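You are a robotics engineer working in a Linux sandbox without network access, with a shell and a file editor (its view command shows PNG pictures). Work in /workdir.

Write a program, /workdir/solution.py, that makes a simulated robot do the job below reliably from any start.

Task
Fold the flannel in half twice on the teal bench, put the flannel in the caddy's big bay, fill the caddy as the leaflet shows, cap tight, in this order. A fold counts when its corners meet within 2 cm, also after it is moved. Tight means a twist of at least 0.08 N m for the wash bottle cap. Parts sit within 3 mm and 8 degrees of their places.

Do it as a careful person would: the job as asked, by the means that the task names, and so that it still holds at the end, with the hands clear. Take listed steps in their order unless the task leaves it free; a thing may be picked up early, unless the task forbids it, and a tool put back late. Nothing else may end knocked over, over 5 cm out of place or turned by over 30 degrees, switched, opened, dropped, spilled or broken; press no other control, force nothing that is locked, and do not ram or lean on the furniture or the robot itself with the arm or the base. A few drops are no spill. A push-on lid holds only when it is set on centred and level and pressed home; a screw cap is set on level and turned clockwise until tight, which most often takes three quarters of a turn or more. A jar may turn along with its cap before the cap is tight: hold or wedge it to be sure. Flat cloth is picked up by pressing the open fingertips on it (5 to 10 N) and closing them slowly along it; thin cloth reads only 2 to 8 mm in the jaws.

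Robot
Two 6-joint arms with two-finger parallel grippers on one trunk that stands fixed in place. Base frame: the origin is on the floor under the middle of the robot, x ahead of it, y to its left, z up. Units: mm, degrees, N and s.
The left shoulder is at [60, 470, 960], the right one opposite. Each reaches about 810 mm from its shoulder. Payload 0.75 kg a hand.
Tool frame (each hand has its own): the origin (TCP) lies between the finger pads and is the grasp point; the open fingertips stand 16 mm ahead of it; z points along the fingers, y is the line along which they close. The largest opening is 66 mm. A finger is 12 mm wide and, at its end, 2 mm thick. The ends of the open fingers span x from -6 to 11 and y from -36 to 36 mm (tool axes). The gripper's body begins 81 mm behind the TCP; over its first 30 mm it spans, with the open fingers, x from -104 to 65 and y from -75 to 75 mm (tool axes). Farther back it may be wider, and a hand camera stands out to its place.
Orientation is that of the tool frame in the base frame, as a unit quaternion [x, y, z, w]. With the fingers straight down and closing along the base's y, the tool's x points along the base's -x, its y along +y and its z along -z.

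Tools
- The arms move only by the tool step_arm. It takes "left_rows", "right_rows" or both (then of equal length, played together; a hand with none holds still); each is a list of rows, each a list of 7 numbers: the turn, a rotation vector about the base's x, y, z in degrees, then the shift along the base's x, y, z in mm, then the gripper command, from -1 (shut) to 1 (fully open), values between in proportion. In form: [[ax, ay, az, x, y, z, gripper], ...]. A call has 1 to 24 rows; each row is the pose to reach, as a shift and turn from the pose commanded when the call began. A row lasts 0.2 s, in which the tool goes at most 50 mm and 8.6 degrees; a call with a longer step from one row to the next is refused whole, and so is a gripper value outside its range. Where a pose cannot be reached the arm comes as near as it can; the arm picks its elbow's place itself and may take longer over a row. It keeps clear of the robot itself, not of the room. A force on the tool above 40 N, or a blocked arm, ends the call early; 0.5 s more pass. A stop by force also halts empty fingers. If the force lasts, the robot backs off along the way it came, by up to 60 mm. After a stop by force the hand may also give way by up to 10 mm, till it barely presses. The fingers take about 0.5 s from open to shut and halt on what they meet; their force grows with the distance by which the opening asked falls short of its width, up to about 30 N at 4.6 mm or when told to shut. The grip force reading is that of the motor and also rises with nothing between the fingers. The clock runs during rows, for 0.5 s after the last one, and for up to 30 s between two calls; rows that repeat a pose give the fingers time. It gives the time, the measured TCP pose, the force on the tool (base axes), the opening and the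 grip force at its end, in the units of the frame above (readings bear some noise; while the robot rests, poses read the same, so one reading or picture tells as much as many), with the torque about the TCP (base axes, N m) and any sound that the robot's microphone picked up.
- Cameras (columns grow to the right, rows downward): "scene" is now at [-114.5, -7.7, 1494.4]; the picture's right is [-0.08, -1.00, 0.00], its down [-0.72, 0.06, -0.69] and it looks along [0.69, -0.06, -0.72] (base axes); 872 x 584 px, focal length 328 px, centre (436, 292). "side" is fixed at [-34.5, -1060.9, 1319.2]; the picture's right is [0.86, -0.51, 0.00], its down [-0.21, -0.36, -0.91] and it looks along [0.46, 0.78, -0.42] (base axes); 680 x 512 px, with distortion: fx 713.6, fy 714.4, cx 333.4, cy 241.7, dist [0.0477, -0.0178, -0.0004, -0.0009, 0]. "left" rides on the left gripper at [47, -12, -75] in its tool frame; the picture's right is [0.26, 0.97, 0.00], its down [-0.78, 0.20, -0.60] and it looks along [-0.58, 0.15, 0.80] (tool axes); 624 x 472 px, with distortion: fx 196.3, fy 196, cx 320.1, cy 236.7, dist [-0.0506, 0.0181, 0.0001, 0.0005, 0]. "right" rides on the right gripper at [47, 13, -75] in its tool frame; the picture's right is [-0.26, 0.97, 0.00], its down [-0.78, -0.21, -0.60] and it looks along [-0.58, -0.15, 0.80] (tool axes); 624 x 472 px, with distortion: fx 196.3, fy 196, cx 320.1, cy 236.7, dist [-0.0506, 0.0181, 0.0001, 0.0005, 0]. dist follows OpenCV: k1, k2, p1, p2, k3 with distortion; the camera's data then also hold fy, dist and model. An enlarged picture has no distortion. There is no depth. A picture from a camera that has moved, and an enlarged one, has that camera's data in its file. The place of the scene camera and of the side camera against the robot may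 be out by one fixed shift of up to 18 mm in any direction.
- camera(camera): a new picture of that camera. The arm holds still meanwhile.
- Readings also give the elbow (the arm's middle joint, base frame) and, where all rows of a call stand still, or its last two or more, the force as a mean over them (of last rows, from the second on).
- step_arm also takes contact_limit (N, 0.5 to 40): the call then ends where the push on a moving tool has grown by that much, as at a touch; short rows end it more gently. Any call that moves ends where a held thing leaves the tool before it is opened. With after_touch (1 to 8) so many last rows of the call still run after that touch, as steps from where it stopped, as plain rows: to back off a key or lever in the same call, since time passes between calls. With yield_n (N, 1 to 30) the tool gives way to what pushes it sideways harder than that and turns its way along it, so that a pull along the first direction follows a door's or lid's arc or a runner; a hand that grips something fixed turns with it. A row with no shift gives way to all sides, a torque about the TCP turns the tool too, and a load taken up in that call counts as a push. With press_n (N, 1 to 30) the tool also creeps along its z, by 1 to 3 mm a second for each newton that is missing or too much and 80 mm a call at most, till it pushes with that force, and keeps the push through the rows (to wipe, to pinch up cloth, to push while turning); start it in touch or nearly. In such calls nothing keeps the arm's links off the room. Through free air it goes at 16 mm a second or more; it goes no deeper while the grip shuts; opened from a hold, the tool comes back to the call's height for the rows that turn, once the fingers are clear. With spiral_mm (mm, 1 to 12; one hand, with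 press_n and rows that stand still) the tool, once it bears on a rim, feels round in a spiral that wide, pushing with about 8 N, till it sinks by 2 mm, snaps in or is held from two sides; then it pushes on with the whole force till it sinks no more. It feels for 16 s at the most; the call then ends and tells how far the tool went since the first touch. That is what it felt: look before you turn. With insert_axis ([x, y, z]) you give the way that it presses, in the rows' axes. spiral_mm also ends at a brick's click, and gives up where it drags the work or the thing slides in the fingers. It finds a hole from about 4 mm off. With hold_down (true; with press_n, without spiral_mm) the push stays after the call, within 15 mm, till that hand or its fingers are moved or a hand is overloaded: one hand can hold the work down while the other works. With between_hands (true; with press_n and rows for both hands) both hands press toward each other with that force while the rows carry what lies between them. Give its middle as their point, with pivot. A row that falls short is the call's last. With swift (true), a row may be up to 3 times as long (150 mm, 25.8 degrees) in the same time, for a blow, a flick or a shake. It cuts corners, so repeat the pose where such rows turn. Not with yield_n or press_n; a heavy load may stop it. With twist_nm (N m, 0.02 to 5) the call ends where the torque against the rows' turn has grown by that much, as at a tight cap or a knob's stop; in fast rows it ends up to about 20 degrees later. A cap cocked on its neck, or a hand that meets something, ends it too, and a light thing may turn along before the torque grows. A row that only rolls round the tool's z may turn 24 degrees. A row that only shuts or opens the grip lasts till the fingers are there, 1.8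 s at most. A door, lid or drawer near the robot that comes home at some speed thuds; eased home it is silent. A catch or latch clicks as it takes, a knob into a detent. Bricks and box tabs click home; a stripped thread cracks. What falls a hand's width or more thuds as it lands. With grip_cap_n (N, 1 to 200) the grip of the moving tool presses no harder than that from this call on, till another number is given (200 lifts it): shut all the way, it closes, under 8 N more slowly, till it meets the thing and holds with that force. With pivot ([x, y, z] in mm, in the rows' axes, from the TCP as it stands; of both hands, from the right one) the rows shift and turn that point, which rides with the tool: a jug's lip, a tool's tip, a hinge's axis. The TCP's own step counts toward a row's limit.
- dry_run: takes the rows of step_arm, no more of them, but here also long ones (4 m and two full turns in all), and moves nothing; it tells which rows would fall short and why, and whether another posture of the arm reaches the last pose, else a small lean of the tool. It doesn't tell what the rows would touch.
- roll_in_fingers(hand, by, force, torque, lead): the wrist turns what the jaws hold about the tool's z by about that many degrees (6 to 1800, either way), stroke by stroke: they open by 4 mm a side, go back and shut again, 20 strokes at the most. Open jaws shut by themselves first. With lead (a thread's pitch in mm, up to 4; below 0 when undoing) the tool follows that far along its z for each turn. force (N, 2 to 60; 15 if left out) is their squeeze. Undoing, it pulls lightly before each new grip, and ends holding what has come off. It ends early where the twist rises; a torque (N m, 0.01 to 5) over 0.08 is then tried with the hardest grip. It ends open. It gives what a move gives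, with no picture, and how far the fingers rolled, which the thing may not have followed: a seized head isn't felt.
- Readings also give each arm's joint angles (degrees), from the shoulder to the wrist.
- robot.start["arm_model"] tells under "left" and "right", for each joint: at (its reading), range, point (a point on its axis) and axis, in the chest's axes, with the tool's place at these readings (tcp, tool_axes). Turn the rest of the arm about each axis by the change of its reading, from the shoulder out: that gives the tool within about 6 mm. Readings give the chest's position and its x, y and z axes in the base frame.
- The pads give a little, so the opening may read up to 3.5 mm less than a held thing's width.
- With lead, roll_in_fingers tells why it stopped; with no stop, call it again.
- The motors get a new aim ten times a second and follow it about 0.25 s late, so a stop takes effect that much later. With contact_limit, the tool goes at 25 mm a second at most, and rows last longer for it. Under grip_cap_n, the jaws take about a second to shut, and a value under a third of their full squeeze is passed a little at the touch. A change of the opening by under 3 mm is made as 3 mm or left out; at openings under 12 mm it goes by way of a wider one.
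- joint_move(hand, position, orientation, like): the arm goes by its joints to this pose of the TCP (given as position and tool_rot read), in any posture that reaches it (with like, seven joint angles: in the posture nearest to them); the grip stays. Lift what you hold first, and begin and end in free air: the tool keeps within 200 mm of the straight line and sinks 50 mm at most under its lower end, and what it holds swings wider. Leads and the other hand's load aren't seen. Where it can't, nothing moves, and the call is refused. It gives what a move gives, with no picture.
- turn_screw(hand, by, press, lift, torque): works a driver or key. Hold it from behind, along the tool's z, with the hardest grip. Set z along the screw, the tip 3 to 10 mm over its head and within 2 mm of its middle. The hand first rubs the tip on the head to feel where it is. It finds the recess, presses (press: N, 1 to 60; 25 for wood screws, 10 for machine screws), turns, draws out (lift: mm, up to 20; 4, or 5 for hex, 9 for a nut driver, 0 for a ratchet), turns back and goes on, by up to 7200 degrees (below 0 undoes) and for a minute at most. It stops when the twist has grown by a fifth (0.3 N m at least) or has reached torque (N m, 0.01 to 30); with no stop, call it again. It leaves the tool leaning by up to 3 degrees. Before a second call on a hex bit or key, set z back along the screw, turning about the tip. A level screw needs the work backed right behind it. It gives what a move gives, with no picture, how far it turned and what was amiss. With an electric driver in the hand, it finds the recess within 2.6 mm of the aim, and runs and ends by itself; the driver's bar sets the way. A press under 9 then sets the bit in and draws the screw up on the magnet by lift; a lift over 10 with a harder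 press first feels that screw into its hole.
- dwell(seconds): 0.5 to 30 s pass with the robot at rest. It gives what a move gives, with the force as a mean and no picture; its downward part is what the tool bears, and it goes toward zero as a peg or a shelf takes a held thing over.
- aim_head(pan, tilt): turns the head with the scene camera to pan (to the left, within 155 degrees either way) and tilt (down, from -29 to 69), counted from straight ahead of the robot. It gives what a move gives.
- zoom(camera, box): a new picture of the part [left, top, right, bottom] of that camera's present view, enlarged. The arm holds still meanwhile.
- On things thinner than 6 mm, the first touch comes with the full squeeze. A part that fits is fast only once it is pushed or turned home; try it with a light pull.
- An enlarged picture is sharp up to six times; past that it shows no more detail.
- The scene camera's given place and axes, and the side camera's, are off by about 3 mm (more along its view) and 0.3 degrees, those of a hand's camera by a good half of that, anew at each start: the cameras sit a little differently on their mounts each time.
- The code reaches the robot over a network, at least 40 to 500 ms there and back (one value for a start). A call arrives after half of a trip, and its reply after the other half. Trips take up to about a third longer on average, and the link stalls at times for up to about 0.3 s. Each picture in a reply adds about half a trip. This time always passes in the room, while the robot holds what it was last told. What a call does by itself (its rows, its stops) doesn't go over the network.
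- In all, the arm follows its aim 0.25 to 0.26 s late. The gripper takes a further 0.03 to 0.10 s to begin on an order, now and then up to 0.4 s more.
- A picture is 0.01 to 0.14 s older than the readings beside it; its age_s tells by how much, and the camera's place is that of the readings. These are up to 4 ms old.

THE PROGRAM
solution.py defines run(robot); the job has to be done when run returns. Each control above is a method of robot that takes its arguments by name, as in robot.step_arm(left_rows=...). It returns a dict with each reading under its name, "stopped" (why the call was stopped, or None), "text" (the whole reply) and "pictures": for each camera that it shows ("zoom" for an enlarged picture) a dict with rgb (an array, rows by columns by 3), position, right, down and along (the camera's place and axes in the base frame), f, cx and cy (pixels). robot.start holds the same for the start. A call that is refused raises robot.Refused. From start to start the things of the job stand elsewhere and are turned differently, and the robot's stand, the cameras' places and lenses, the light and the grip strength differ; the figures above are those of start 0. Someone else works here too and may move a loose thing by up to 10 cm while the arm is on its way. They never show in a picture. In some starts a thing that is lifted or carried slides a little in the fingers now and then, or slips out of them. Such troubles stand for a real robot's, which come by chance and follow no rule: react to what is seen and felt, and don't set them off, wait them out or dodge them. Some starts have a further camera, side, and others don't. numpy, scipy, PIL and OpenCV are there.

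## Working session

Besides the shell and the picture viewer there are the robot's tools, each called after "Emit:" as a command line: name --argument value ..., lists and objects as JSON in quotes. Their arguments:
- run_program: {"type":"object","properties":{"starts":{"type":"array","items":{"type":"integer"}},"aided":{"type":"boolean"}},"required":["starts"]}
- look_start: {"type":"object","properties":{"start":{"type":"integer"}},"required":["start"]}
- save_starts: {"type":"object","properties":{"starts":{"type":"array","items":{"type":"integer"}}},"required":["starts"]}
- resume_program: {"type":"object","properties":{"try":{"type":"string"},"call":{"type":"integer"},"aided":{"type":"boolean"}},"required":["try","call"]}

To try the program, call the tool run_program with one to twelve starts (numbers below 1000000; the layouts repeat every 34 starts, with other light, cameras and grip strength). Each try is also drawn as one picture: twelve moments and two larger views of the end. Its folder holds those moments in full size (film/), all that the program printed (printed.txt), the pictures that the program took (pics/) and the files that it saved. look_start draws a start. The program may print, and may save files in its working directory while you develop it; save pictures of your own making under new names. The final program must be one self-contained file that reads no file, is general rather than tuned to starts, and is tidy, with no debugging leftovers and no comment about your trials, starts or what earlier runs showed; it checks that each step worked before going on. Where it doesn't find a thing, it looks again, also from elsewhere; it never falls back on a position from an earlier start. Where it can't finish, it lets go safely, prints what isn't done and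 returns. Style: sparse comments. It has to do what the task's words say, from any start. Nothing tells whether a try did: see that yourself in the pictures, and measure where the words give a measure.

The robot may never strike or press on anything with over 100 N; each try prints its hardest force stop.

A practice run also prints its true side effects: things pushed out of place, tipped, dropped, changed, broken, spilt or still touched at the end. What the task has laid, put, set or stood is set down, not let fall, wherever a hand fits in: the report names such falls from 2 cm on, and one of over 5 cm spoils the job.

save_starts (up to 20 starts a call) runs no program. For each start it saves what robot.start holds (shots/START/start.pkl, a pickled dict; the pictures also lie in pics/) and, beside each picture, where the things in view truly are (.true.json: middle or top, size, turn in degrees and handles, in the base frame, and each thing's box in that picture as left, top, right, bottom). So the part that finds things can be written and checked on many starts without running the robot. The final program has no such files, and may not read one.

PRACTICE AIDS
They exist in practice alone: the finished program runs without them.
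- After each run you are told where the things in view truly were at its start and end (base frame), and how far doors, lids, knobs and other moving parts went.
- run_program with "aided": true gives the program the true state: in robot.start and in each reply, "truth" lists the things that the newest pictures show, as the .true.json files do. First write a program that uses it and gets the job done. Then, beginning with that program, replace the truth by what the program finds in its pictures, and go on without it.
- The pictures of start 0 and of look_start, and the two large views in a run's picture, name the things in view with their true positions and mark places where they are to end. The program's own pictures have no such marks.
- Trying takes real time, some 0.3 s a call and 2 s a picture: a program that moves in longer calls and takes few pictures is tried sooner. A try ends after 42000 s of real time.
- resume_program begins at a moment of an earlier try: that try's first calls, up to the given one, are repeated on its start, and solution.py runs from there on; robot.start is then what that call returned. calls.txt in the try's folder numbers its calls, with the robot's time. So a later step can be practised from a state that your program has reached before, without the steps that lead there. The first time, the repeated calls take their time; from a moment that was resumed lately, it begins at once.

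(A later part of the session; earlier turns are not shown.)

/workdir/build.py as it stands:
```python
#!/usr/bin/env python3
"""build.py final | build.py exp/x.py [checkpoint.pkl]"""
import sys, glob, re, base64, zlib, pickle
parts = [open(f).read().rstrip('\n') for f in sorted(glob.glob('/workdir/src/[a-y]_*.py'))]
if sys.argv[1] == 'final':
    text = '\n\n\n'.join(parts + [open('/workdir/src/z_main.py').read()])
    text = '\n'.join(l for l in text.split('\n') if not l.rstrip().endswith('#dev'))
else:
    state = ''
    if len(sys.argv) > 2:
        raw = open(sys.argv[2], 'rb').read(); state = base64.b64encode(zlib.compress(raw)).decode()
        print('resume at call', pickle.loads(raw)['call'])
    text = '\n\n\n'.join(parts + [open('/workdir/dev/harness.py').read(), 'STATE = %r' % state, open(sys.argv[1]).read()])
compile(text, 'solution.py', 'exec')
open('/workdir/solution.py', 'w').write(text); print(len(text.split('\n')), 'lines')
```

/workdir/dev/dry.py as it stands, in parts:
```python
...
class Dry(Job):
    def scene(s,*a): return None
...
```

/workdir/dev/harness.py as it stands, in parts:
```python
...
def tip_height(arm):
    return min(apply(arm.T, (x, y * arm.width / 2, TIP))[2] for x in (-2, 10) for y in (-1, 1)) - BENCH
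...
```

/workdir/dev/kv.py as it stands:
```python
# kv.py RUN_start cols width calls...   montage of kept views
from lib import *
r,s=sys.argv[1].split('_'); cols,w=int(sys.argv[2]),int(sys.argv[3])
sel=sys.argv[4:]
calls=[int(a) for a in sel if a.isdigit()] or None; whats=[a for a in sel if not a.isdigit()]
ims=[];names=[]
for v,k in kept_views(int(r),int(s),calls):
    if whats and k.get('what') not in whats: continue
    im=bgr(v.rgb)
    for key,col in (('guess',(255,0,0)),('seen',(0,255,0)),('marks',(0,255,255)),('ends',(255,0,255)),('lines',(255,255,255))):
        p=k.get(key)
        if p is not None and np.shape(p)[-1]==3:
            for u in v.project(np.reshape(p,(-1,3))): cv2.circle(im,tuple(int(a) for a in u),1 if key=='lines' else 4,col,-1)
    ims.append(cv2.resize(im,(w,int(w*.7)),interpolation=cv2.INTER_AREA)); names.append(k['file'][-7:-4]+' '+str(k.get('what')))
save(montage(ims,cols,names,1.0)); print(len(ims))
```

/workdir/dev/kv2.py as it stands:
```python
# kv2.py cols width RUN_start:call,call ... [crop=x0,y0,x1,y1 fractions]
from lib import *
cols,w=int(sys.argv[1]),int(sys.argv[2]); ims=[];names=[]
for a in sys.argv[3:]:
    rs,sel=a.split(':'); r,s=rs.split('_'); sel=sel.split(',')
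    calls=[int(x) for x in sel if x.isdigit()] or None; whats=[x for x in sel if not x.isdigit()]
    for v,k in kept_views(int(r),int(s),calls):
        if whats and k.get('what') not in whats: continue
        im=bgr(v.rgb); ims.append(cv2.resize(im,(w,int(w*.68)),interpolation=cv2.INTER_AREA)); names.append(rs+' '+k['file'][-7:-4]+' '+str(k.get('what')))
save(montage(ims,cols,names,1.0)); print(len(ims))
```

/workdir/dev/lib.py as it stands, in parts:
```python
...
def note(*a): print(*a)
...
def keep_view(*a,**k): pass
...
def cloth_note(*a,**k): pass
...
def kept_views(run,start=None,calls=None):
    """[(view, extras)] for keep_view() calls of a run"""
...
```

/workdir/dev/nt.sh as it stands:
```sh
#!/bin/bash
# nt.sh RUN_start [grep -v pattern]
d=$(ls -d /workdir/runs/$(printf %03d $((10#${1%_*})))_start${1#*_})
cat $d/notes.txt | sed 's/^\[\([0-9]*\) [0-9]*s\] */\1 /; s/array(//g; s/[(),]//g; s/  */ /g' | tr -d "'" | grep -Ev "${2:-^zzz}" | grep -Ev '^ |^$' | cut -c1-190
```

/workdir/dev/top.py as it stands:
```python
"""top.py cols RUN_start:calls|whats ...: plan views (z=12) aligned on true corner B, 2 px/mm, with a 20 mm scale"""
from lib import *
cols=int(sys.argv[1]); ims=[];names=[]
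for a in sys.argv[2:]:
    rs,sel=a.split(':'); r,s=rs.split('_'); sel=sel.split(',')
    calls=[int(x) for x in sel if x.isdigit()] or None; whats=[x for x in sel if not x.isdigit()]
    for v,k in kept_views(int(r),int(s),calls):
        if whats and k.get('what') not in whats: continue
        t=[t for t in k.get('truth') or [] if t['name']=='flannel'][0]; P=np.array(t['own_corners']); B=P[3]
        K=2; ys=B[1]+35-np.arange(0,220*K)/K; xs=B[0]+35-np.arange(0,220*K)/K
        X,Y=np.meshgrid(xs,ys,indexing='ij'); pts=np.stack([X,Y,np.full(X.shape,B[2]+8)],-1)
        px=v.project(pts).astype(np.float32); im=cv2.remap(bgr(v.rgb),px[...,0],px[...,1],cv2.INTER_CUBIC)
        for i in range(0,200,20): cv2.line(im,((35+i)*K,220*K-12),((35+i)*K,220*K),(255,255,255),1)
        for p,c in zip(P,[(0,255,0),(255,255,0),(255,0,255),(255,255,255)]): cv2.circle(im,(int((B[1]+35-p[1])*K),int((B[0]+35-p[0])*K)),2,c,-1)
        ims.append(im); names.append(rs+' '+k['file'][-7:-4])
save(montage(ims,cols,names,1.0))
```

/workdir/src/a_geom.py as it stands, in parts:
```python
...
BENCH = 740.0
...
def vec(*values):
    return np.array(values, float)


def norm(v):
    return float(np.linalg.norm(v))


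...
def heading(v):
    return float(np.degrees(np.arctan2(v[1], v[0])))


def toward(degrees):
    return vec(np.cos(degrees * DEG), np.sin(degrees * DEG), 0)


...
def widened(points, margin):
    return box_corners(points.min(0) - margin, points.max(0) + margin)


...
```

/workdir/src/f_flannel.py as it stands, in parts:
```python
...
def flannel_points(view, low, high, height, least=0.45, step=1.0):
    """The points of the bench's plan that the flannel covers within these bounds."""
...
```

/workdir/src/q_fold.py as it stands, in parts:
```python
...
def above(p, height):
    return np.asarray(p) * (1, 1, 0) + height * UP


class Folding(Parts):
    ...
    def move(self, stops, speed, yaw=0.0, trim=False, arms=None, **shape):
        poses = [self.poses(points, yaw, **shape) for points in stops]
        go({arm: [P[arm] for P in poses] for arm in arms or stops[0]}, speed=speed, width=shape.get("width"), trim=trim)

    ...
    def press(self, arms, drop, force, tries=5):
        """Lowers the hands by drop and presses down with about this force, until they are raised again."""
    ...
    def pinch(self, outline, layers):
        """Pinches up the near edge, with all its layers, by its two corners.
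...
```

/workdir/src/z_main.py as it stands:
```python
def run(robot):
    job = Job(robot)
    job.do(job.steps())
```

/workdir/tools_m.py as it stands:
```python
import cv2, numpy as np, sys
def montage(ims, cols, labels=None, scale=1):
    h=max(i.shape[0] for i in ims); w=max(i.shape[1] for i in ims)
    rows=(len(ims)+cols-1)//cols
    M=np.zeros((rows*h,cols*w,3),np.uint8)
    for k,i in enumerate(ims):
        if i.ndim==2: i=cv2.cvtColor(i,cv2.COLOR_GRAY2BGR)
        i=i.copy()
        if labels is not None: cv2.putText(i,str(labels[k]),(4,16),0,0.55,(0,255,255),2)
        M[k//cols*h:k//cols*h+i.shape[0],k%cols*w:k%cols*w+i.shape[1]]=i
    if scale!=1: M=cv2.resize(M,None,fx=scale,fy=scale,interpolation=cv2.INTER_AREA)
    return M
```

View /workdir/tmp/a.png

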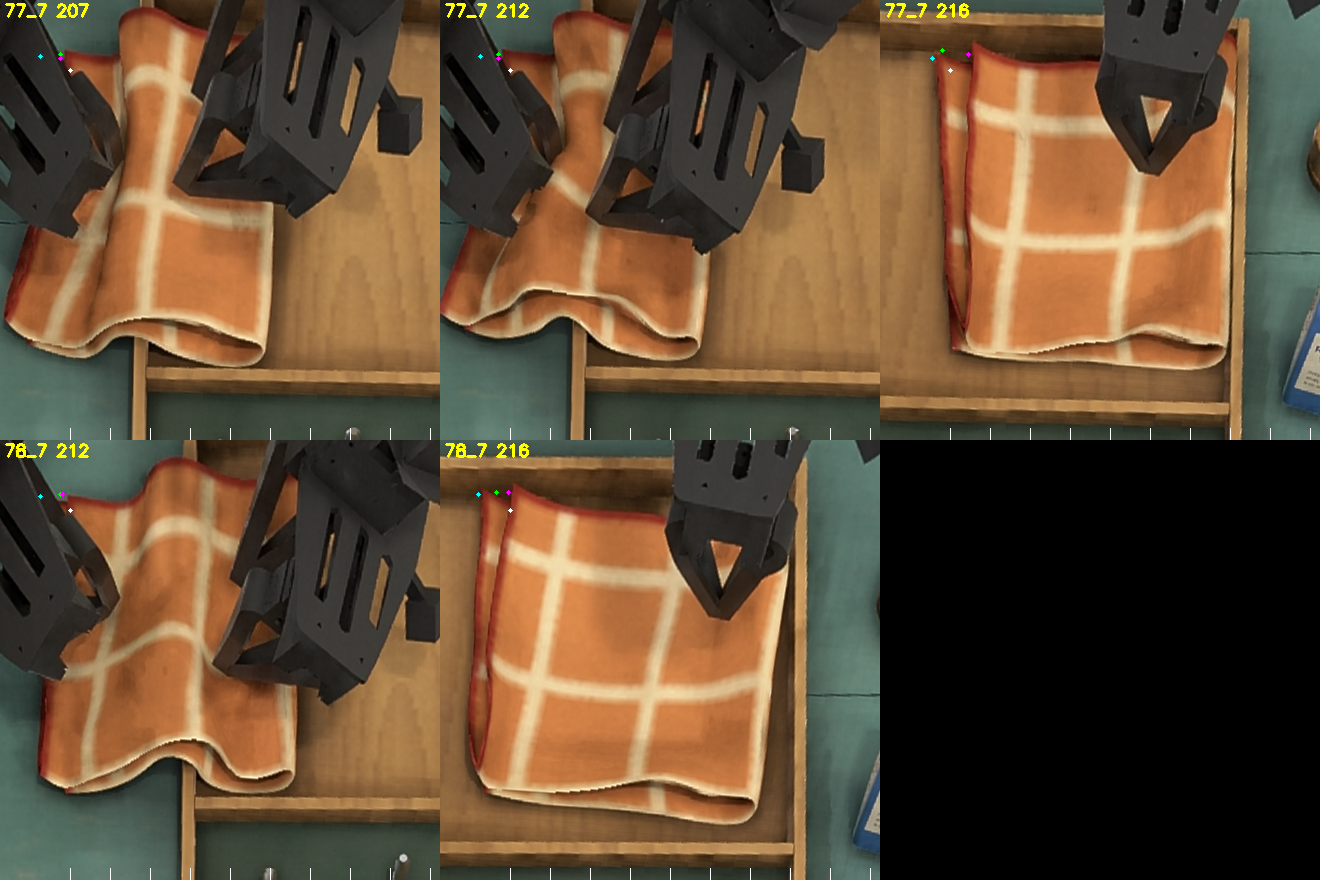

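```bash
cd /workdir/dev
python3 corners.py 066_13 066_5 058_5 058_7 058_13 054_6 054_22 054_5 | cut -c1-110
```

```text
== 066_13
068 unrolled  A-B [-12  -1  15]  D-C [ -2 -11  13]
073 patted    A-B [-2 -3  9]  D-C [ -1 -11  13]
078 patted    A-B [-1 -3  8]  D-C [ -1 -10  13]
083 flannel   A-B [-1 -3  8]  D-C [ -1 -10  13]
096 flannel   A-B [18  7 25]  D-C [-1 -7 13]
135 unrolled  A[ 4 6 1]        D[ -4 23 10]     C[ -5 10 11]     zB 1 max 26 (2d 24)
142 patted    A[ 4 7 1]        D[ -4 23 8]      C[ -6 10 9]      zB 2 max 25 (2d 24)
147 patted    A[ 4 7 1]        D[ -4 23 8]      C[ -6 11 9]      zB 2 max 25 (2d 24)
152 packet    A[ 4 7 1]        D[ -4 23 8]      C[ -6 11 9]      zB 2 max 25 (2d 24)
169 packet    A[ 4 7 0]        D[ -5 25 7]      C[ -5 14 9]      zB 2 max 26 (2d 25)
187 packet    A[ 5 8 1]        D[ -5 25 9]      C[ -5 15 10]     zB 1 max 27 (2d 25)
203 pressed   A[ 5 8 0]        D[ -7 26 1]      C[ -8 16 12]     zB 1 max 27 (2d 27)
211 packet    A[ 5 4 2]        D[ -6 23 10]     C[ -2 4 11]      zB 9 max 26 (2d 24)
== 066_5
064 unrolled  A-B [-8  3 14]  D-C [-13 -22  11]
069 patted    A-B [-9  3 14]  D-C [-13 -21  11]
074 patted    A-B [-9  3 14]  D-C [-13 -20  11]
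079 flannel   A-B [-9  3 14]  D-C [-13 -20  11]
093 flannel   A-B [-5  4 13]  D-C [-14 -19  11]
134 unrolled  A[ 3 4 8]        D[ -45 99 -1]    C[ -63 86 14]    zB 2 max 109 (2d 109)
141 patted    A[ 3 4 8]        D[ -45 99 -1]    C[ -63 86 14]    zB 2 max 109 (2d 109)
146 patted    A[ 3 4 8]        D[ -45 99 -1]    C[ -63 86 14]    zB 2 max 109 (2d 109)
151 packet    A[ 3 4 8]        D[ -45 99 -1]    C[ -63 86 14]    zB 2 max 109 (2d 109)
171 packet    A[ 3 4 8]        D[ -60 100 -1]   C[ -73 83 16]    zB 2 max 116 (2d 116)
189 packet    A[ 3 3 9]        D[ -54 95 -1]    C[ -67 78 18]    zB 2 max 109 (2d 109)
205 pressed   A[ 9 5 5]        D[ -32 80 -10]   C[ -48 72  1]    zB 11 max 88 (2d 88)
213 packet    A[ 4 6 14]       D[ -35 93  0]    C[ -39 74 13]    zB 9 max 100 (2d 100)
222 packet    A[ 9 3 9]        D[ -34 93  0]    C[ -39 73 13]    zB 9 max 100 (2d 99)
231 packet    A[ 10 4 6]       D[ -34 93  0]    C[ -39 73 14]    zB 9 max 99 (2d 99)
239 packet    A[ 10 4 7]       D[ -33 93  0]    C[ -38 73 14]    zB 9 max 99 (2d 99)
247 packet    A[ 11 3 6]       D[ -34 93  0]    C[ -39 73 13]    zB 9 max 100 (2d 100)
256 packet    A[ 10 3 6]       D[ -35 92  0]    C[ -39 72 13]    zB 9 max 99 (2d 99)
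264 packet    A[ 10 4 6]       D[ -34 93  0]    C[ -39 73 14]    zB 9 max 99 (2d 99)
== 058_5
079 unrolled  A-B [3 4 2]  D-C [  1 -10  14]
092 flannel   A-B [7 3 1]  D-C [  2 -10  13]
105 flannel   A-B [7 3 1]  D-C [ 4 -7  9]
167 unrolled  A[ 12 2 -1]      D[ 6 14 1]       C[ 6 2 13]       zB 2 max 17 (2d 15)
184 packet    A[ 13 2 0]       D[ 6 14 1]       C[ 7 2 13]       zB 1 max 17 (2d 15)
202 packet    A[ 13 3 0]       D[ 7 15 1]       C[ 7 4 13]       zB 1 max 17 (2d 17)
220 packet    A[ 13 3 0]       D[ 6 15 2]       C[ 7 5 12]       zB 1 max 16 (2d 16)
237 pressed   A[ 13 4 0]       D[ 6 15 0]       C[ 7 8 5]        zB 1 max 17 (2d 17)
245 packet    A[ 14 3 0]       D[ 8 16 3]       C[ 14 -7 15]     zB 9 max 27 (2d 24)
253 packet    A[ 14 3 0]       D[ 10 16 2]      C[ 14 -7 15]     zB 9 max 27 (2d 24)
483 packet    A[ 14 3 0]       D[ 9 16 2]       C[ 13 -7 15]     zB 9 max 27 (2d 24)
== 058_7
081 unrolled  A-B [-6 -1 16]  D-C [-2 -6 12]
094 flannel   A-B [-6 -2 16]  D-C [-3 -6 12]
108 flannel   A-B [ 1  7 11]  D-C [ 1 -4  9]
138 unrolled  A[ 8 5 1]        D[ 8 15 10]      C[ 7 6 13]       zB 1 max 20 (2d 17)
153 packet    A[ 8 5 2]        D[ 8 15 10]      C[ 7 6 12]       zB 1 max 20 (2d 17)
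172 packet    A[ 8 5 1]        D[ 8 14 10]      C[ 8 6 12]       zB 1 max 19 (2d 16)
191 packet    A[ 7 6 2]        D[ 7 16 10]      C[ 7 7 12]       zB 1 max 20 (2d 17)
212 pressed   A[ 7 5 1]        D[ 5 14 5]       C[ 6 5 6]        zB 1 max 16 (2d 15)
220 packet    A[ 8 3 2]        D[ 6 3 10]       C[  9 -12 11]    zB 9 max 19 (2d 16)
== 058_13
077 unrolled  A-B [-6  0 16]  D-C [ -2 -19   7]
090 flannel   A-B [-6  1 16]  D-C [ -4 -18   7]
103 flannel   A-B [41  0 30]  D-C [  1 -13   4]
132 unrolled  A[ 53 18 0]      D[ 47 22 14]     C[ 48 17 11]     zB 1 max 56 (2d 56)
147 packet    A[ 53 17 0]      D[ 47 25 13]     C[ 49 17 11]     zB 1 max 56 (2d 56)
165 packet    A[ 42 18 0]      D[ 35 26 13]     C[ 36 18 14]     zB 1 max 46 (2d 46)
182 packet    A[ 41 18 0]      D[ 35 26 12]     C[ 34 18 13]     zB 1 max 45 (2d 45)
200 pressed   A[ 40 22 0]      D[ 31 31 6]      C[ 33 18 4]      zB 1 max 45 (2d 45)
208 packet    A[ 39 4 0]       D[ 34 -3 14]     C[ 37 -16  6]    zB 9 max 41 (2d 40)
217 packet    A[ 39 5 0]       D[ 34 -2 15]     C[ 36 -15  6]    zB 9 max 40 (2d 39)
277 packet    A[ 39 5 0]       D[ 34 -2 15]     C[ 36 -15  6]    zB 9 max 40 (2d 39)
== 054_6
072 flannel   A-B [0 0 9]  D-C [ -5 -11  14]
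084 flannel   A-B [2 3 7]  D-C [ -6 -10  14]
116 packet    A[ 3 5 1]        D[ -1 17 0]      C[ 1 3 17]       zB 1 max 22 (2d 17)
125 packet    A[ 4 5 1]        D[ 1 16 0]       C[ 1 3 17]       zB 1 max 21 (2d 16)
143 pressed   A[ 3 5 1]        D[ 0 18 0]       C[ -1 10 9]      zB 1 max 18 (2d 18)
151 packet    A[ 6 1 6]        D[ 0 5 16]       C[  6 -11 13]    zB 11 max 18 (2d 17)
159 packet    A[ 6 1 1]        D[ 1 7 3]        C[  7 -11 13]    zB 9 max 21 (2d 18)
== 054_22
104 flannel   A-B [0 0 8]  D-C [-7 -4 13]
118 flannel   A-B [0 0 8]  D-C [-4  0  7]
153 packet    A[ 3 0 2]        D[ -8 5 13]      C[ 4 -2 12]      zB 1 max 16 (2d 14)
163 packet    A[ 4 1 2]        D[ -8 6 13]      C[ 4 -1 13]      zB 1 max 17 (2d 14)
182 pressed   A[ 4 1 2]        D[ -6 9 13]      C[ 2 2 10]       zB 1 max 17 (2d 13)
190 packet    A[ 6 -2 4]       D[ -2 -8 22]     C[ 10 -9 18]     zB 9 max 23 (2d 14)
199 packet    A[ 6 0 1]        D[ -3 1 14]      C[ 9 -8 14]      zB 9 max 19 (2d 15)
== 054_5
083 flannel   A-B [-9 -1 16]  D-C [ -1 -10  12]
097 flannel   A-B [-3 -1 16]  D-C [ -3 -10  13]
134 packet    A[ 8 3 5]        D[ 0 12 7]       C[ 7 2 15]       zB 1 max 17 (2d 13)
145 packet    A[ 9 3 4]        D[ -1 12 7]      C[ 7 2 14]       zB 1 max 16 (2d 12)
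155 packet    A[ 8 4 4]        D[ -1 13 7]      C[ 7 2 14]       zB 1 max 16 (2d 13)
166 packet    A[ 8 4 5]        D[ 0 12 7]       C[ 7 2 14]       zB 1 max 16 (2d 12)
175 packet    A[ 7 4 5]        D[ -1 13 7]      C[ 7 2 14]       zB 1 max 16 (2d 13)
185 packet    A[ 8 3 5]        D[ 0 11 7]       C[ 7 1 14]       zB 1 max 16 (2d 12)
196 packet    A[ 8 3 5]        D[ 0 11 7]       C[ 7 2 14]       zB 1 max 16 (2d 12)
207 packet    A[ 8 4 5]        D[ 0 12 7]       C[ 7 2 14]       zB 1 max 16 (2d 12)
217 packet    A[ 8 3 5]        D[ 0 11 7]       C[ 7 2 14]       zB 1 max 16 (2d 12)
```

```bash
cd /workdir/dev; ./nt.sh 066_5 'settle|press|tips|follow|learn' | awk '$1>=36 && $1<=147' | cut -c1-170; python3 kv.py 66_5 4 440 112 118 124 130 2>&1 | tail -1; ls ../runs/066_start5/view_1[0-3]*
```

```text
37 towed [28. 0. 0.] [-7.2 0.3 8.6] 1.69
41 outline [[347.0 316.0] [380.0 18.0] [681.0 46.0] [648.0 345.0]] [314.48 308.19] 5.86
41 TRUE flannel [[348 318 1] [381 17 1] [684 45 1] [651 345 3]] top 3.00 AB 304 DC 304 max 433
44 corner left [351.59 317.81] [4.7 1.43]
45 corner right [381.96 17.15] [ 2.06 -1.22]
49 shut 2.80 2.80
50 pinched 2.80 2.80 []
53 corner left [513.81 274.45] [-7.7 -0.7]
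54 corner right [515.68 -27.75] [-2.1 -4.2]
56 corner left [516.61 270.25] [ 2.8 -4.2]
57 corner right [518.48 -27.05] [2.8 0.7]
58 TRUE over [[460 279 12] [466 -16 10] [520 -26 1] [515 272 2]] top 25.00 AB 56 DC 56 max 311
58 over 0.80 [[-1.9 -3.8] [-0.1 -2.4]] -1.03 -0.25
58 CHECKPOINT over1
64 TRUE unrolled [[506 276 16] [507 -4 12] [521 -26 1] [514 273 2]] top 17.00 AB 16 DC 28 max 303
69 TRUE patted [[506 276 16] [508 -4 12] [521 -25 1] [515 273 2]] top 17.00 AB 17 DC 27 max 302
74 TRUE patted [[505 276 16] [509 -4 12] [523 -24 1] [514 273 2]] top 17.00 AB 17 DC 27 max 301
74 CHECKPOINT fold1
79 outline [[375.0 269.0] [385.0 -33.0] [518.0 -22.0] [512.0 278.0]] [150.17 306.15] 2.36
79 TRUE flannel [[505 276 16] [509 -4 12] [523 -24 1] [514 273 2]] top 17.00 AB 17 DC 27 max 301
87 slid [left [-10.5 5.9 8.1] right [-3.8 -9.2 8.9]]
88 CHECKPOINT turned
93 outline [[379.0 120.0] [381.0 -20.0] [687.0 -8.0] [680.0 128.0]] [310.68 152.33] 1.88
93 TRUE flannel [[687 -11 15] [402 -7 12] [383 -21 1] [683 -16 2]] top 17.00 AB 14 DC 26 max 304
96 corner left [377.59 114.86] [-1.3 -5.52]
97 corner right [383.2 -22.08] [ 2.31 -2.46]
102 shut 4.70 2.80
104 corner left None
105 corner right None
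105 pinched 3.70 2.80 []
108 corner left [528.75 106.19] [ 3.5 -16.1]
109 corner right [513.76 -36.04] [-5.6 -6.3]
111 corner left [518.25 112.49] [-10.5 6.3]
112 corner right [513.06 -36.74] [-0.7 -0.7]
113 TRUE over [[513 -39 7] [491 -9 34] [489 -9 17] [510 -35 2]] top 45.00 AB 7 DC 17 max 46
113 over 0.66 [[9.0 2.5] [26.2 4.4]] 21.56 2.80
116 corner left [524.55 114.59] [6.3 2.1]
117 corner right [525.66 -36.04] [12.6 0.7]
118 TRUE over [[513 -39 9] [515 -7 34] [513 -6 16] [510 -35 2]] top 45.00 AB 9 DC 18 max 43
118 over 0.62 [[2.1 -0.0] [19.6 1.0]] 17.16 1.30
121 corner left [544.15 118.09] [19.6 3.5]
122 corner right [543.16 -20.64] [17.5 15.4]
123 TRUE over [[513 -40 8] [533 -8 30] [532 -5 14] [510 -36 2]] top 42.00 AB 8 DC 16 max 46
123 over 0.63 [[3.8 3.1] [20.6 16.0]] 10.18 6.54
126 corner left [556.05 128.59] [11.9 10.5]
127 corner right [567.66 -6.64] [24.5 14. ]
128 TRUE over [[512 -40 10] [553 6 35] [553 9 18] [508 -37 2]] top 46.00 AB 9 DC 17 max 70
128 over 0.68 [[9.9 3.9] [30.6 20.8]] 17.20 8.42
128 CHECKPOINT over2
134 TRUE unrolled [[512 -40 10] [608 6 1] [595 24 16] [508 -37 2]] top 23.00 AB 9 DC 27 max 109
141 TRUE patted [[512 -40 10] [608 6 1] [595 24 16] [508 -37 2]] top 23.00 AB 9 DC 27 max 109
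146 TRUE patted [[512 -40 10] [608 6 1] [595 24 16] [508 -37 2]] top 23.00 AB 9 DC 27 max 109
146 CHECKPOINT fold2
2
../runs/066_start5/view_104.pkl
../runs/066_start5/view_105.pkl
../runs/066_start5/view_108.pkl
../runs/066_start5/view_109.pkl
../runs/066_start5/view_111.pkl
../runs/066_start5/view_112.pkl
../runs/066_start5/view_113.pkl
../runs/066_start5/view_116.pkl
../runs/066_start5/view_117.pkl
../runs/066_start5/view_118.pkl
../runs/066_start5/view_121.pkl
../runs/066_start5/view_122.pkl
../runs/066_start5/view_123.pkl
../runs/066_start5/view_126.pkl
../runs/066_start5/view_127.pkl
../runs/066_start5/view_128.pkl
../runs/066_start5/view_134.pkl
```

```bash
cd /workdir/dev; cat zc.py; python3 kv2.py 3 560 66_5:57,58,64 66_13:over,unrolled
```

```text
# zc.py cols w half RUN_start:calls ... crop of kept views about the true corners
from lib import *
cols,w,half=int(sys.argv[1]),int(sys.argv[2]),float(sys.argv[3]); ims=[];names=[]
for spec in sys.argv[4:]:
    rs,sel=spec.split(':'); r,s=rs.split('_'); sel=sel.split(',')
    calls=[int(a) for a in sel if a.isdigit()] or None; whats=[a for a in sel if not a.isdigit()]
    for v,k in kept_views(int(r),int(s),calls):
        if whats and k.get('what') not in whats: continue
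        t=[t for t in k.get('truth') or [] if t['name']=='flannel']; c=[t for t in k.get('truth') or [] if t['name']=='record care caddy']
        if not t: continue
        P=np.array(t[0]['own_corners']); off=np.zeros(3)
        cks=sorted(glob.glob(run_dir(int(r),int(s))+'/ck_*.pkl'))
        if c and cks: off=np.r_[pickle.load(open(cks[0],'rb'))['job']['caddy'][:2,3]-c[0]['centre'][:2],0]
        P=P+off; m=P.mean(0); u=v.project(m[None])[0]; h=half*v.scale(m); f=w/(2*h)
        M=np.array([[f,0,w/2-f*u[0]],[0,f,w*.4-f*u[1]]]); im=cv2.warpAffine(bgr(v.rgb),M,(w,int(w*.8)),flags=cv2.INTER_CUBIC)
        for n,p in zip('ADCB',v.project(P)):
            q=(M@np.r_[p,1]).astype(int); cv2.circle(im,tuple(int(a) for a in q),2,(0,255,0),-1); cv2.putText(im,n,(int(q[0])+4,int(q[1])+12),0,.4,(0,255,0),1)
        ims.append(im); names.append(rs+' '+k['file'][-7:-4]+' '+str(k.get('what')))
save(montage(ims,cols,names,1.0)); print(len(ims))
11
```

View /workdir/tmp/a.png

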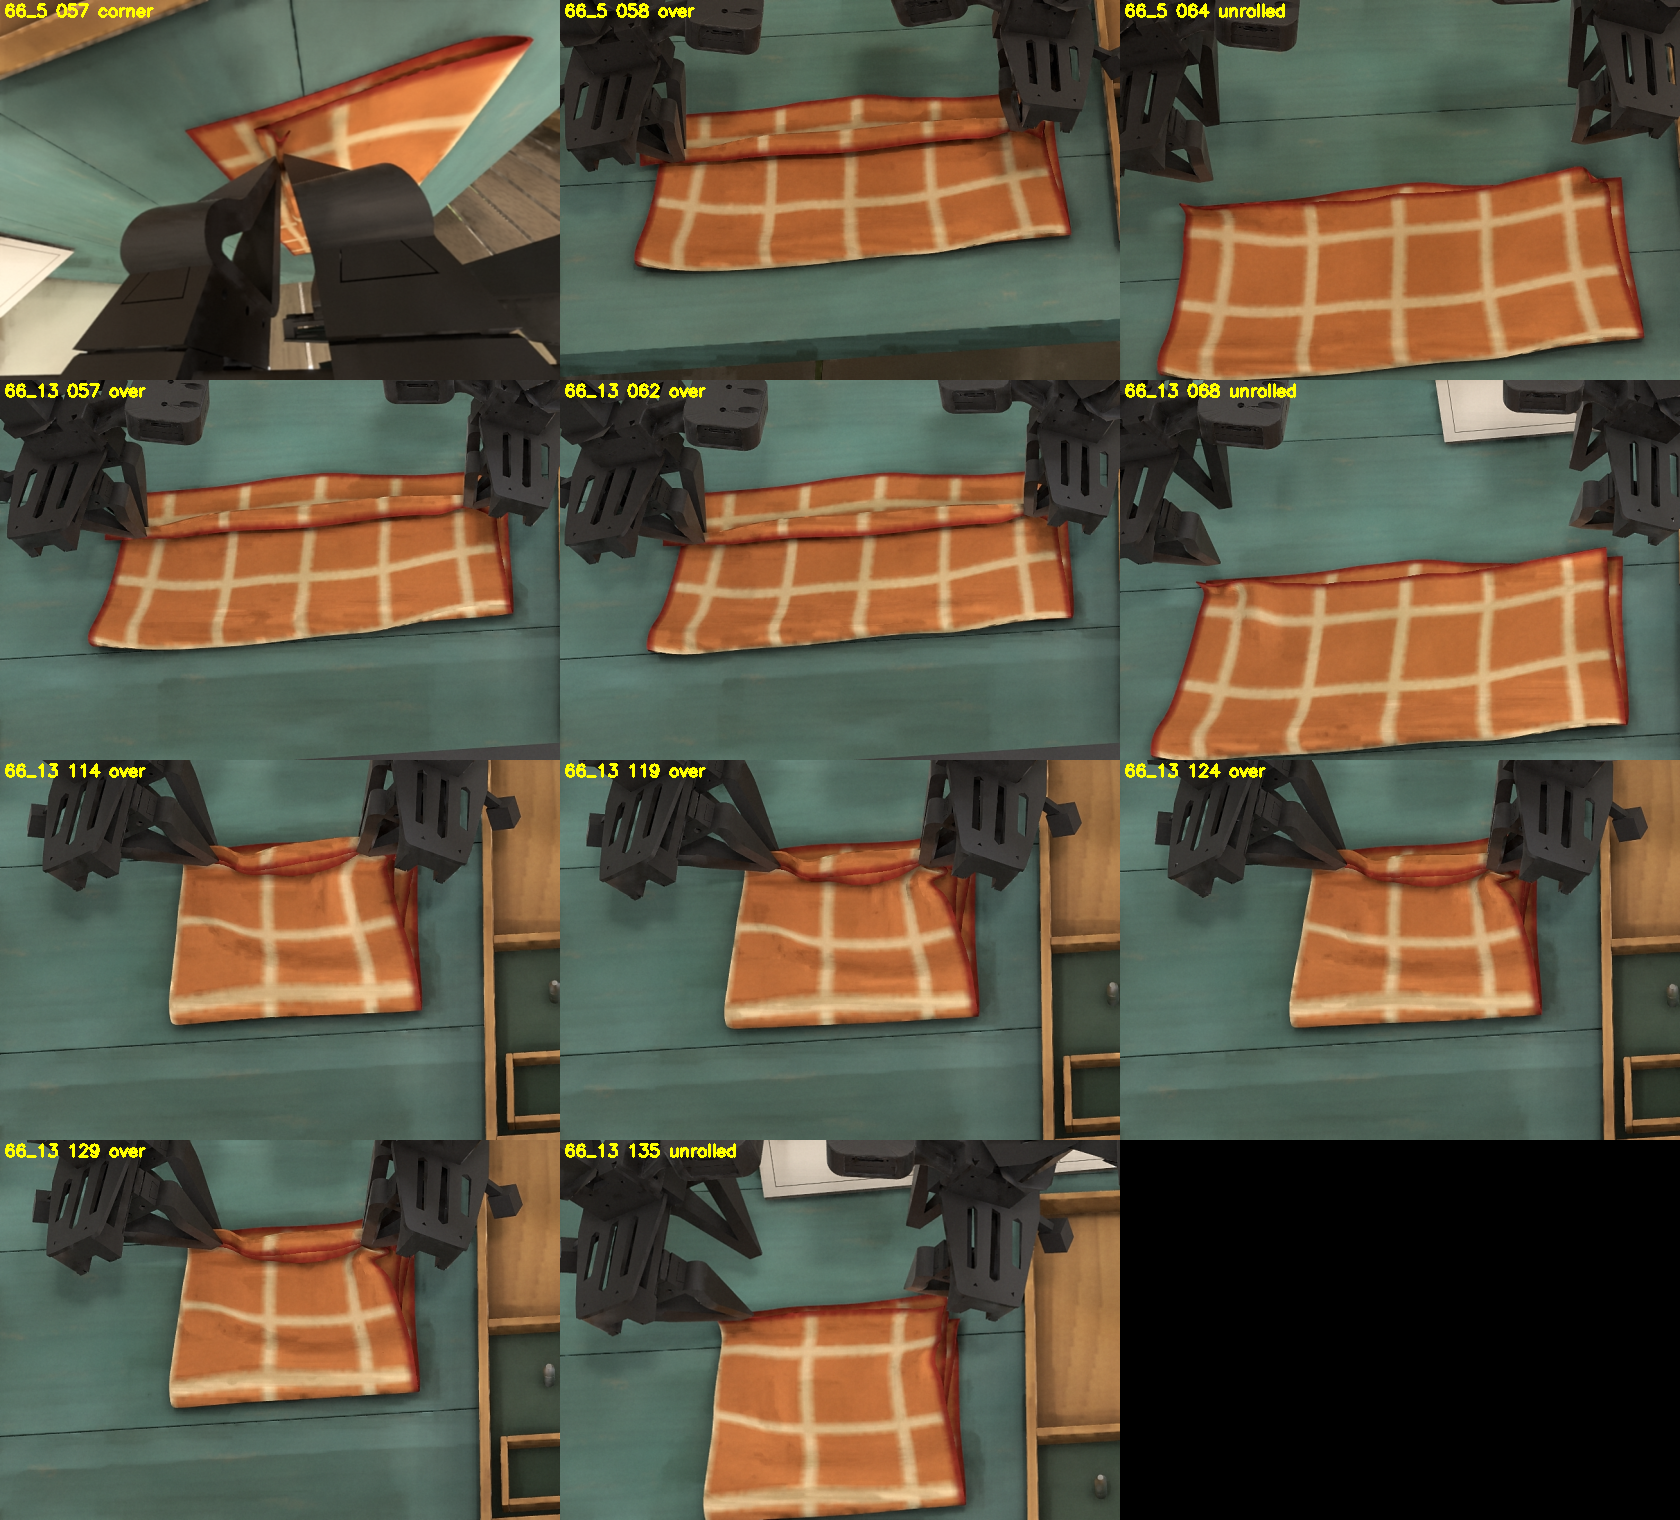

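```bash
cd /workdir; cat > exp/w1.py <<'E'
def experiment(self):
    yaw = 0.0
    corners = {self.left: vec(517.5, 279, 0), self.right: vec(521.5, -19.6, 0)}
    def at(ahead, inset, height):
        return {arm: above(p + ahead * toward(yaw) - np.sign(arm.shoulder[1]) * inset * toward(yaw + 90), height)
                for arm, p in corners.items()}
    def look(what):
        for arm in self.hands: keep_view(arm.look(widened(above(corners[arm], BENCH)[None], 50)), what='hand')
        cloth_note(self, self.scene(widened(above(np.array(list(corners.values())), BENCH), 50)), what)
    self.move([at(-18, 40, 32)], 80, yaw, width=12)
    look('look')
    self.move([at(-18, 40, 14)], 60, yaw, True, width=12)
    self.move([at(-18, 40, 6)], 60, yaw, True, width=12)
    note([tip_height(a) for a in self.hands])
    self.move([at(-18, 4, 6)], 50, yaw, width=12)
    note([tip_height(a) for a in self.hands])
    look('look')
    self.press(corners, 6, 6, 1)
    note([tip_height(a) for a in self.hands])
    self.move([at(-18, 20, 32)], 80, yaw, width=12)
    look('look')
E
./build.py exp/w1.py runs/066_start5/ck_fold1.pkl
cd dev; cat > nose.py <<'E'
from lib import *
for r,s in [(66,13),(66,5),(66,22),(58,5),(58,7),(58,13),(54,6),(54,22),(54,5)]:
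    for v,k in kept_views(r,s):
        if k.get('what')!='over': continue
        marks,ends=k['marks'],k['ends']; yaw=heading(marks[0]-marks[1])-90; ahead=toward(yaw); side=toward(yaw+90)
        two=norm(marks[0]-marks[1])<200; m=marks.mean(0)
        pts=flannel_points(v,m-vec(210,170,0),m+vec(0,170,0),7)
        a,b=(pts-m)@ahead,(pts-m)@side; w=norm(marks[0]-marks[1])/2
        n=[a[np.abs(b-y)<6].min() for y in (w*.6,0,-w*.6)]
        e=(ends-m)@ahead
        print(r,s,k['file'][-7:-4],2 if two else 1,np.round(n),'ends',np.round(e),'const',np.round(e.mean()-2*np.mean(n),1))
E
python3 nose.py
```

```text
resume at call 74
2254 lines
66 13 057 1 [-145. -144. -134.] ends [4. 9.] const 288.4
66 13 062 1 [-146. -145. -141.] ends [-3.  2.] const 287.7
66 13 114 2 [-135. -136. -137.] ends [11. 12.] const 284.1
66 13 119 2 [-137. -139. -140.] ends [6. 5.] const 283.0
66 13 124 2 [-137. -139. -141.] ends [13.  1.] const 284.9
66 13 129 2 [-136. -138. -140.] ends [12.  3.] const 284.3
66 5 058 1 [-147. -146. -139.] ends [1. 3.] const 290.1
66 5 113 2 [-125. -126. -127.] ends [ -9. -21.] const 237.1
66 5 118 2 [-126. -128. -131.] ends [ -2. -15.] const 248.5
66 5 123 2 [-135. -138. -139.] ends [ -4. -16.] const 265.0
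66 5 128 2 [-144. -148. -151.] ends [-10. -27.] const 277.3
66 22 066 1 [-145. -142. -129.] ends [-10.   6.] const 275.3
66 22 071 1 [-143. -138. -128.] ends [-6.  9.] const 274.3
58 5 058 1 [-139. -145. -140.] ends [13. -0.] const 289.0
58 5 063 1 [-144. -143. -137.] ends [10.  3.] const 289.6
58 5 068 1 [-145. -143. -140.] ends [8. 2.] const 290.2
58 5 073 1 [-145. -145. -139.] ends [7. 1.] const 290.1
58 5 147 2 [-139. -141. -140.] ends [13.  4.] const 288.6
58 5 152 2 [-142. -144. -139.] ends [15. -8.] const 286.6
58 5 157 2 [-136. -140. -142.] ends [21.  3.] const 291.0
58 5 162 2 [-139. -142. -143.] ends [19. -4.] const 290.7
58 7 061 1 [-135. -143. -138.] ends [17.  1.] const 286.7
58 7 066 1 [-145. -144. -139.] ends [7. 3.] const 290.3
58 7 071 1 [-144. -143. -141.] ends [7. 1.] const 289.1
58 7 076 1 [-145. -144. -142.] ends [ 5. -0.] const 289.2
58 7 127 2 [-141. -143. -134.] ends [ 1. -2.] const 278.3
58 7 132 2 [-139. -141. -141.] ends [12. -2.] const 285.7
58 13 057 1 [-136. -143. -137.] ends [17.  2.] const 286.5
58 13 062 1 [-145. -144. -136.] ends [7. 4.] const 288.9
58 13 067 1 [-145. -144. -140.] ends [4. 1.] const 288.8
58 13 072 1 [-145. -145. -141.] ends [ 4. -0.] const 289.0
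58 13 121 2 [-143. -145. -135.] ends [ 4. -5.] const 281.9
58 13 126 2 [-142. -144. -134.] ends [ 9. -4.] const 282.8
54 6 056 1 [-138. -142. -136.] ends [15.  1.] const 285.5
54 6 061 1 [-145. -144. -138.] ends [ 5. -1.] const 286.7
54 6 102 2 [-141. -143. -134.] ends [ 7. -5.] const 279.7
54 6 107 2 [-138. -140. -142.] ends [16. -1.] const 287.0
54 22 077 1 [-139. -140. -140.] ends [14.  0.] const 286.3
54 22 082 1 [-144. -140. -138.] ends [2. 6.] const 285.4
54 22 087 1 [-147. -143. -144.] ends [-2. -1.] const 287.5
54 22 092 1 [-144. -141. -144.] ends [ 3. -1.] const 286.5
54 22 136 2 [-131. -135. -136.] ends [18.  4.] const 279.5
54 22 141 2 [-134. -138. -131.] ends [10. -2.] const 272.8
54 5 058 1 [-138. -144. -136.] ends [14.  2.] const 286.9
54 5 063 1 [-143. -142. -137.] ends [12.  3.] const 289.6
54 5 068 1 [-145. -143. -138.] ends [7. 3.] const 289.6
54 5 073 1 [-144. -142. -141.] ends [ 8. -1.] const 288.4
54 5 117 2 [-144. -144. -138.] ends [-4. -4.] const 280.1
54 5 122 2 [-140. -140. -139.] ends [12.  1.] const 285.6
```

Emit:
resume_program --try "066_start5" --call 74 --aided true

```text
start 5: the program ran to its end; ended at 126 s after 15 calls; force stops 0; side effects: none; picture: runs/079_start5/film.png
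truly, at the start (base frame, mm): flannel middle [511.0, 173.0, 741.0], its own corners [[325.0, 294.0, 741.0], [388.0, -1.0, 741.0], [686.0, 56.0, 741.0], [624.0, 352.0, 743.0]], 100% lying open; teal bench top [670.0, -20.0, 740.0], turned -90.0 degrees; caddy's big bay top [601.0, -170.0, 748.0], turned -90.0 degrees; velvet record brush middle [376.0, -417.0, 758.0], turned 109.0 degrees; record wash bottle middle [774.0, -379.0, 780.0], turned -127.0 degrees; record weight middle [617.0, -405.0, 758.0], turned -59.0 degrees; spindle adapter middle [705.0, -390.0, 749.0], turned -115.0 degrees; spindle adapter middle [484.0, -492.0, 749.0], turned -58.0 degrees; stylus brush middle [503.0, -429.0, 760.0], turned -48.0 degrees; wash bottle cap middle [541.0, -359.0, 749.0], turned -131.0 degrees; record care caddy middle [535.0, -170.0, 761.0], turned -90.0 degrees
truly, at the end (base frame, mm): flannel middle [453.0, 124.0, 743.0], its own corners [[504.0, 281.0, 756.0], [520.0, -8.0, 757.0], [527.0, -24.0, 741.0], [518.0, 276.0, 742.0]], 53% lying open; teal bench top [670.0, -20.0, 740.0], turned -90.0 degrees; caddy's big bay top [601.0, -170.0, 748.0], turned -90.0 degrees; velvet record brush middle [376.0, -417.0, 758.0], turned 109.0 degrees; record wash bottle middle [774.0, -379.0, 780.0], turned -127.0 degrees; record weight middle [617.0, -405.0, 758.0], turned -59.0 degrees; spindle adapter middle [705.0, -390.0, 749.0], turned -115.0 degrees; spindle adapter middle [484.0, -492.0, 749.0], turned -58.0 degrees; stylus brush middle [503.0, -429.0, 760.0], turned -48.0 degrees; wash bottle cap middle [541.0, -359.0, 749.0], turned -131.0 degrees; record care caddy middle [535.0, -170.0, 761.0], turned -90.0 degrees; brush stand middle [645.0, -335.0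, 749.0], turned -180.0 degrees; leaflet middle [878.0, -114.0, 873.0], turned -89.0 degrees
```

```bash
cd /workdir/dev; python3 corners.py 079_5; ./nt.sh 079_5 'settle|TRUE'; python3 kv2.py 3 520 79_5:hand,look
```

```text
== 079_5
078 look      A-B [-9  3 14]  D-C [-13 -20  11]
084 look      A-B [-22   6   3]  D-C [ -2 -14  16]
089 look      A-B [-14   5  14]  D-C [ -7 -16  16]
80 [np.float646.3167538151940335 np.float6412.153479098986509]
81 [np.float646.10139147695304 np.float649.169639156425319]
85 press [left 2.3 push 6.0 f 7.8 [-3.3 0. ] right -0.7 push 6.0 f 3.5 [-9. -8.3]]
85 [np.float642.3336026277402198 np.float64-0.7037552739089961]
89 END wall 20.87 cpu 1.09
9
```

View /workdir/tmp/a.png

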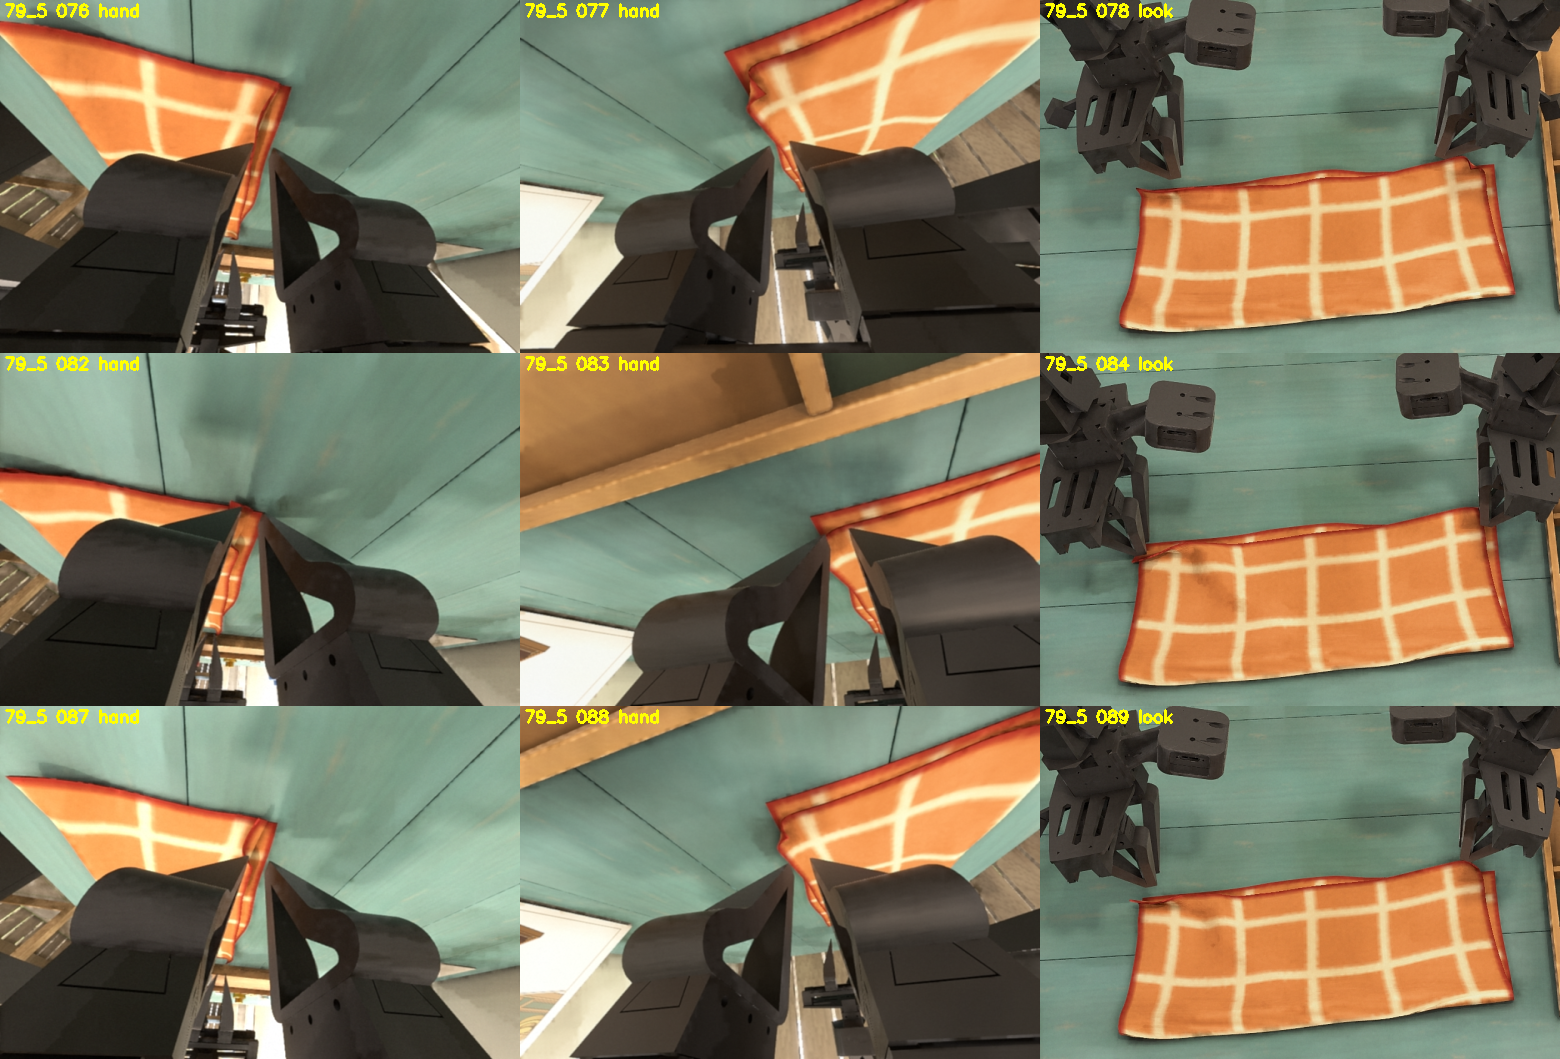

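```bash
cd /workdir/dev; ./nt.sh 066_22 'settle|press|tips|follow|learn' | awk '$1>=30' | cut -c1-170 | head -40; for r in 066_13 058_5 058_7 058_13 054_6 054_22 054_5; do echo $r; ./nt.sh $r 'settle|press|tips|follow|learn' | awk '/pinched/{p=2} p&&/corner/&&!/None/{if(!/pinched/){printf "%s | ", $0; p--; if(!p) print ""}}' | cut -c1-170; done
```

```text
30 sight right 0.98 783 [0.3 0.2 0.08 0.04 0.09 0.05]
32 CHECKPOINT cal
33 outline [[274.0 475.0] [327.0 181.0] [625.0 229.0] [572.0 525.0]] [314.42 307.48] 9.76
33 TRUE flannel [[275 479 1] [329 183 1] [629 231 1] [575 528 3]] top 4.00 AB 304 DC 304 max 432
37 towed [ 0. -33.55 0. ] [-5.1 5.5 8. ] 0.85
41 outline [[272.0 441.0] [331.0 147.0] [626.0 201.0] [568.0 496.0]] [312.91 308.18] 10.84
41 TRUE flannel [[273 446 1] [332 149 1] [630 202 1] [571 499 3]] top 3.00 AB 303 DC 303 max 432
45 corner left [272.63 444.08] [0.78 3.31]
46 corner right [331.42 145.14] [ 0.57 -1.63]
49 shut 4.00 0.00
50 pinched 2.20 0.00 [right]
54 corner right [321.33 152.71] [-10.09 7.57]
57 shut 2.20 1.40
58 pinched 2.20 1.10 []
61 corner left [430.24 447.55] [-4.9 25.2]
62 corner right None
64 corner left [428.84 446.85] [-1.4 -0.7]
65 corner right None
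66 TRUE over [[386 440 10] [389 147 16] [464 148 1] [427 449 2]] top 23.00 AB 43 DC 76 max 305
66 over 0.79 [[8.6 8.2] [-2.3 -16.9]] 3.18 -0.42
69 corner left [428.84 446.85] [-0. -0.]
70 corner right None
71 TRUE over [[391 439 10] [390 148 16] [464 148 1] [427 449 2]] top 23.00 AB 38 DC 76 max 304
71 over 0.78 [[4.5 8.2] [-5.6 -16.8]] -0.51 -0.29
71 CHECKPOINT over1
74 TROUBLE Traceback most recent call last:
<run_path>.Stopped: right hand out of reach approached as far as the arm can
82 END wall 284.68 cpu 9.87
066_13
52 corner left [443.6 379.04] [-7.7 0.7] | 53 corner right [445.89 76.96] [-2.8 -2.1] | 
109 corner left [452.89 220.87] [-2.8 -7. ] | 110 corner right [449.11 79.06] [0. 3.5] | 
058_5
53 corner left [514.5 272.83] [-7. -2.1] | 54 corner right [513.76 -29.36] [-4.2 -5.6] | 
142 corner left [528.84 106.11] [ 3.5 -15.4] | 143 corner right [523.24 -36.68] [ 3.5 -6.3] | 
058_7
56 corner left [444.34 370.67] [-6.3 -0.7] | 57 corner right [450.03 69.17] [ 2.1 -4.2] | 
122 corner left [450.2 216.7] [-4.9 -2.8] | 123 corner right [447.52 74.84] [-2.1 7. ] | 
058_13
52 corner left [444.96 378.25] [-6.3 -0. ] | 53 corner right [448.15 76.18] [ 0. -2.8] | 
116 corner left [452.51 219.74] [-2.8 -2.8] | 117 corner right [448.07 87.65] [-1.4 16.8] | 
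054_6
44 corner right [342.58 129.84] [-8.83 9.99] | 51 corner left [473.74 367.98] [-2.1 -1.4] | 52 corner right [475.89 64.49] [ 3.5 -6.3] | 
97 corner left [477.1 203.03] [ -3.5 -14.7] | 98 corner right [471.19 60.41] [-2.8 -5.6] | 
054_22
55 corner right [323.97 151.38] [-6.6 6.25] | 64 corner right [320.36 154.96] [-3.61 3.58] | 72 corner left [450.69 418.17] [-0. -4.2] | 73 corner right [447.6 116.64] [-
131 corner left [454.93 260.47] [ -0.7 -11.2] | 132 corner right [446.46 117.55] [-3.5 -2.1] | 
054_5
53 corner left [515.91 269.35] [-5.6 -5.6] | 54 corner right [511.68 -32.85] [-6.3 -9.1] | 
112 corner left [518.35 119.87] [-7. -2.1] | 113 corner right [509.25 -18.72] [-10.5 11.2] | 
```

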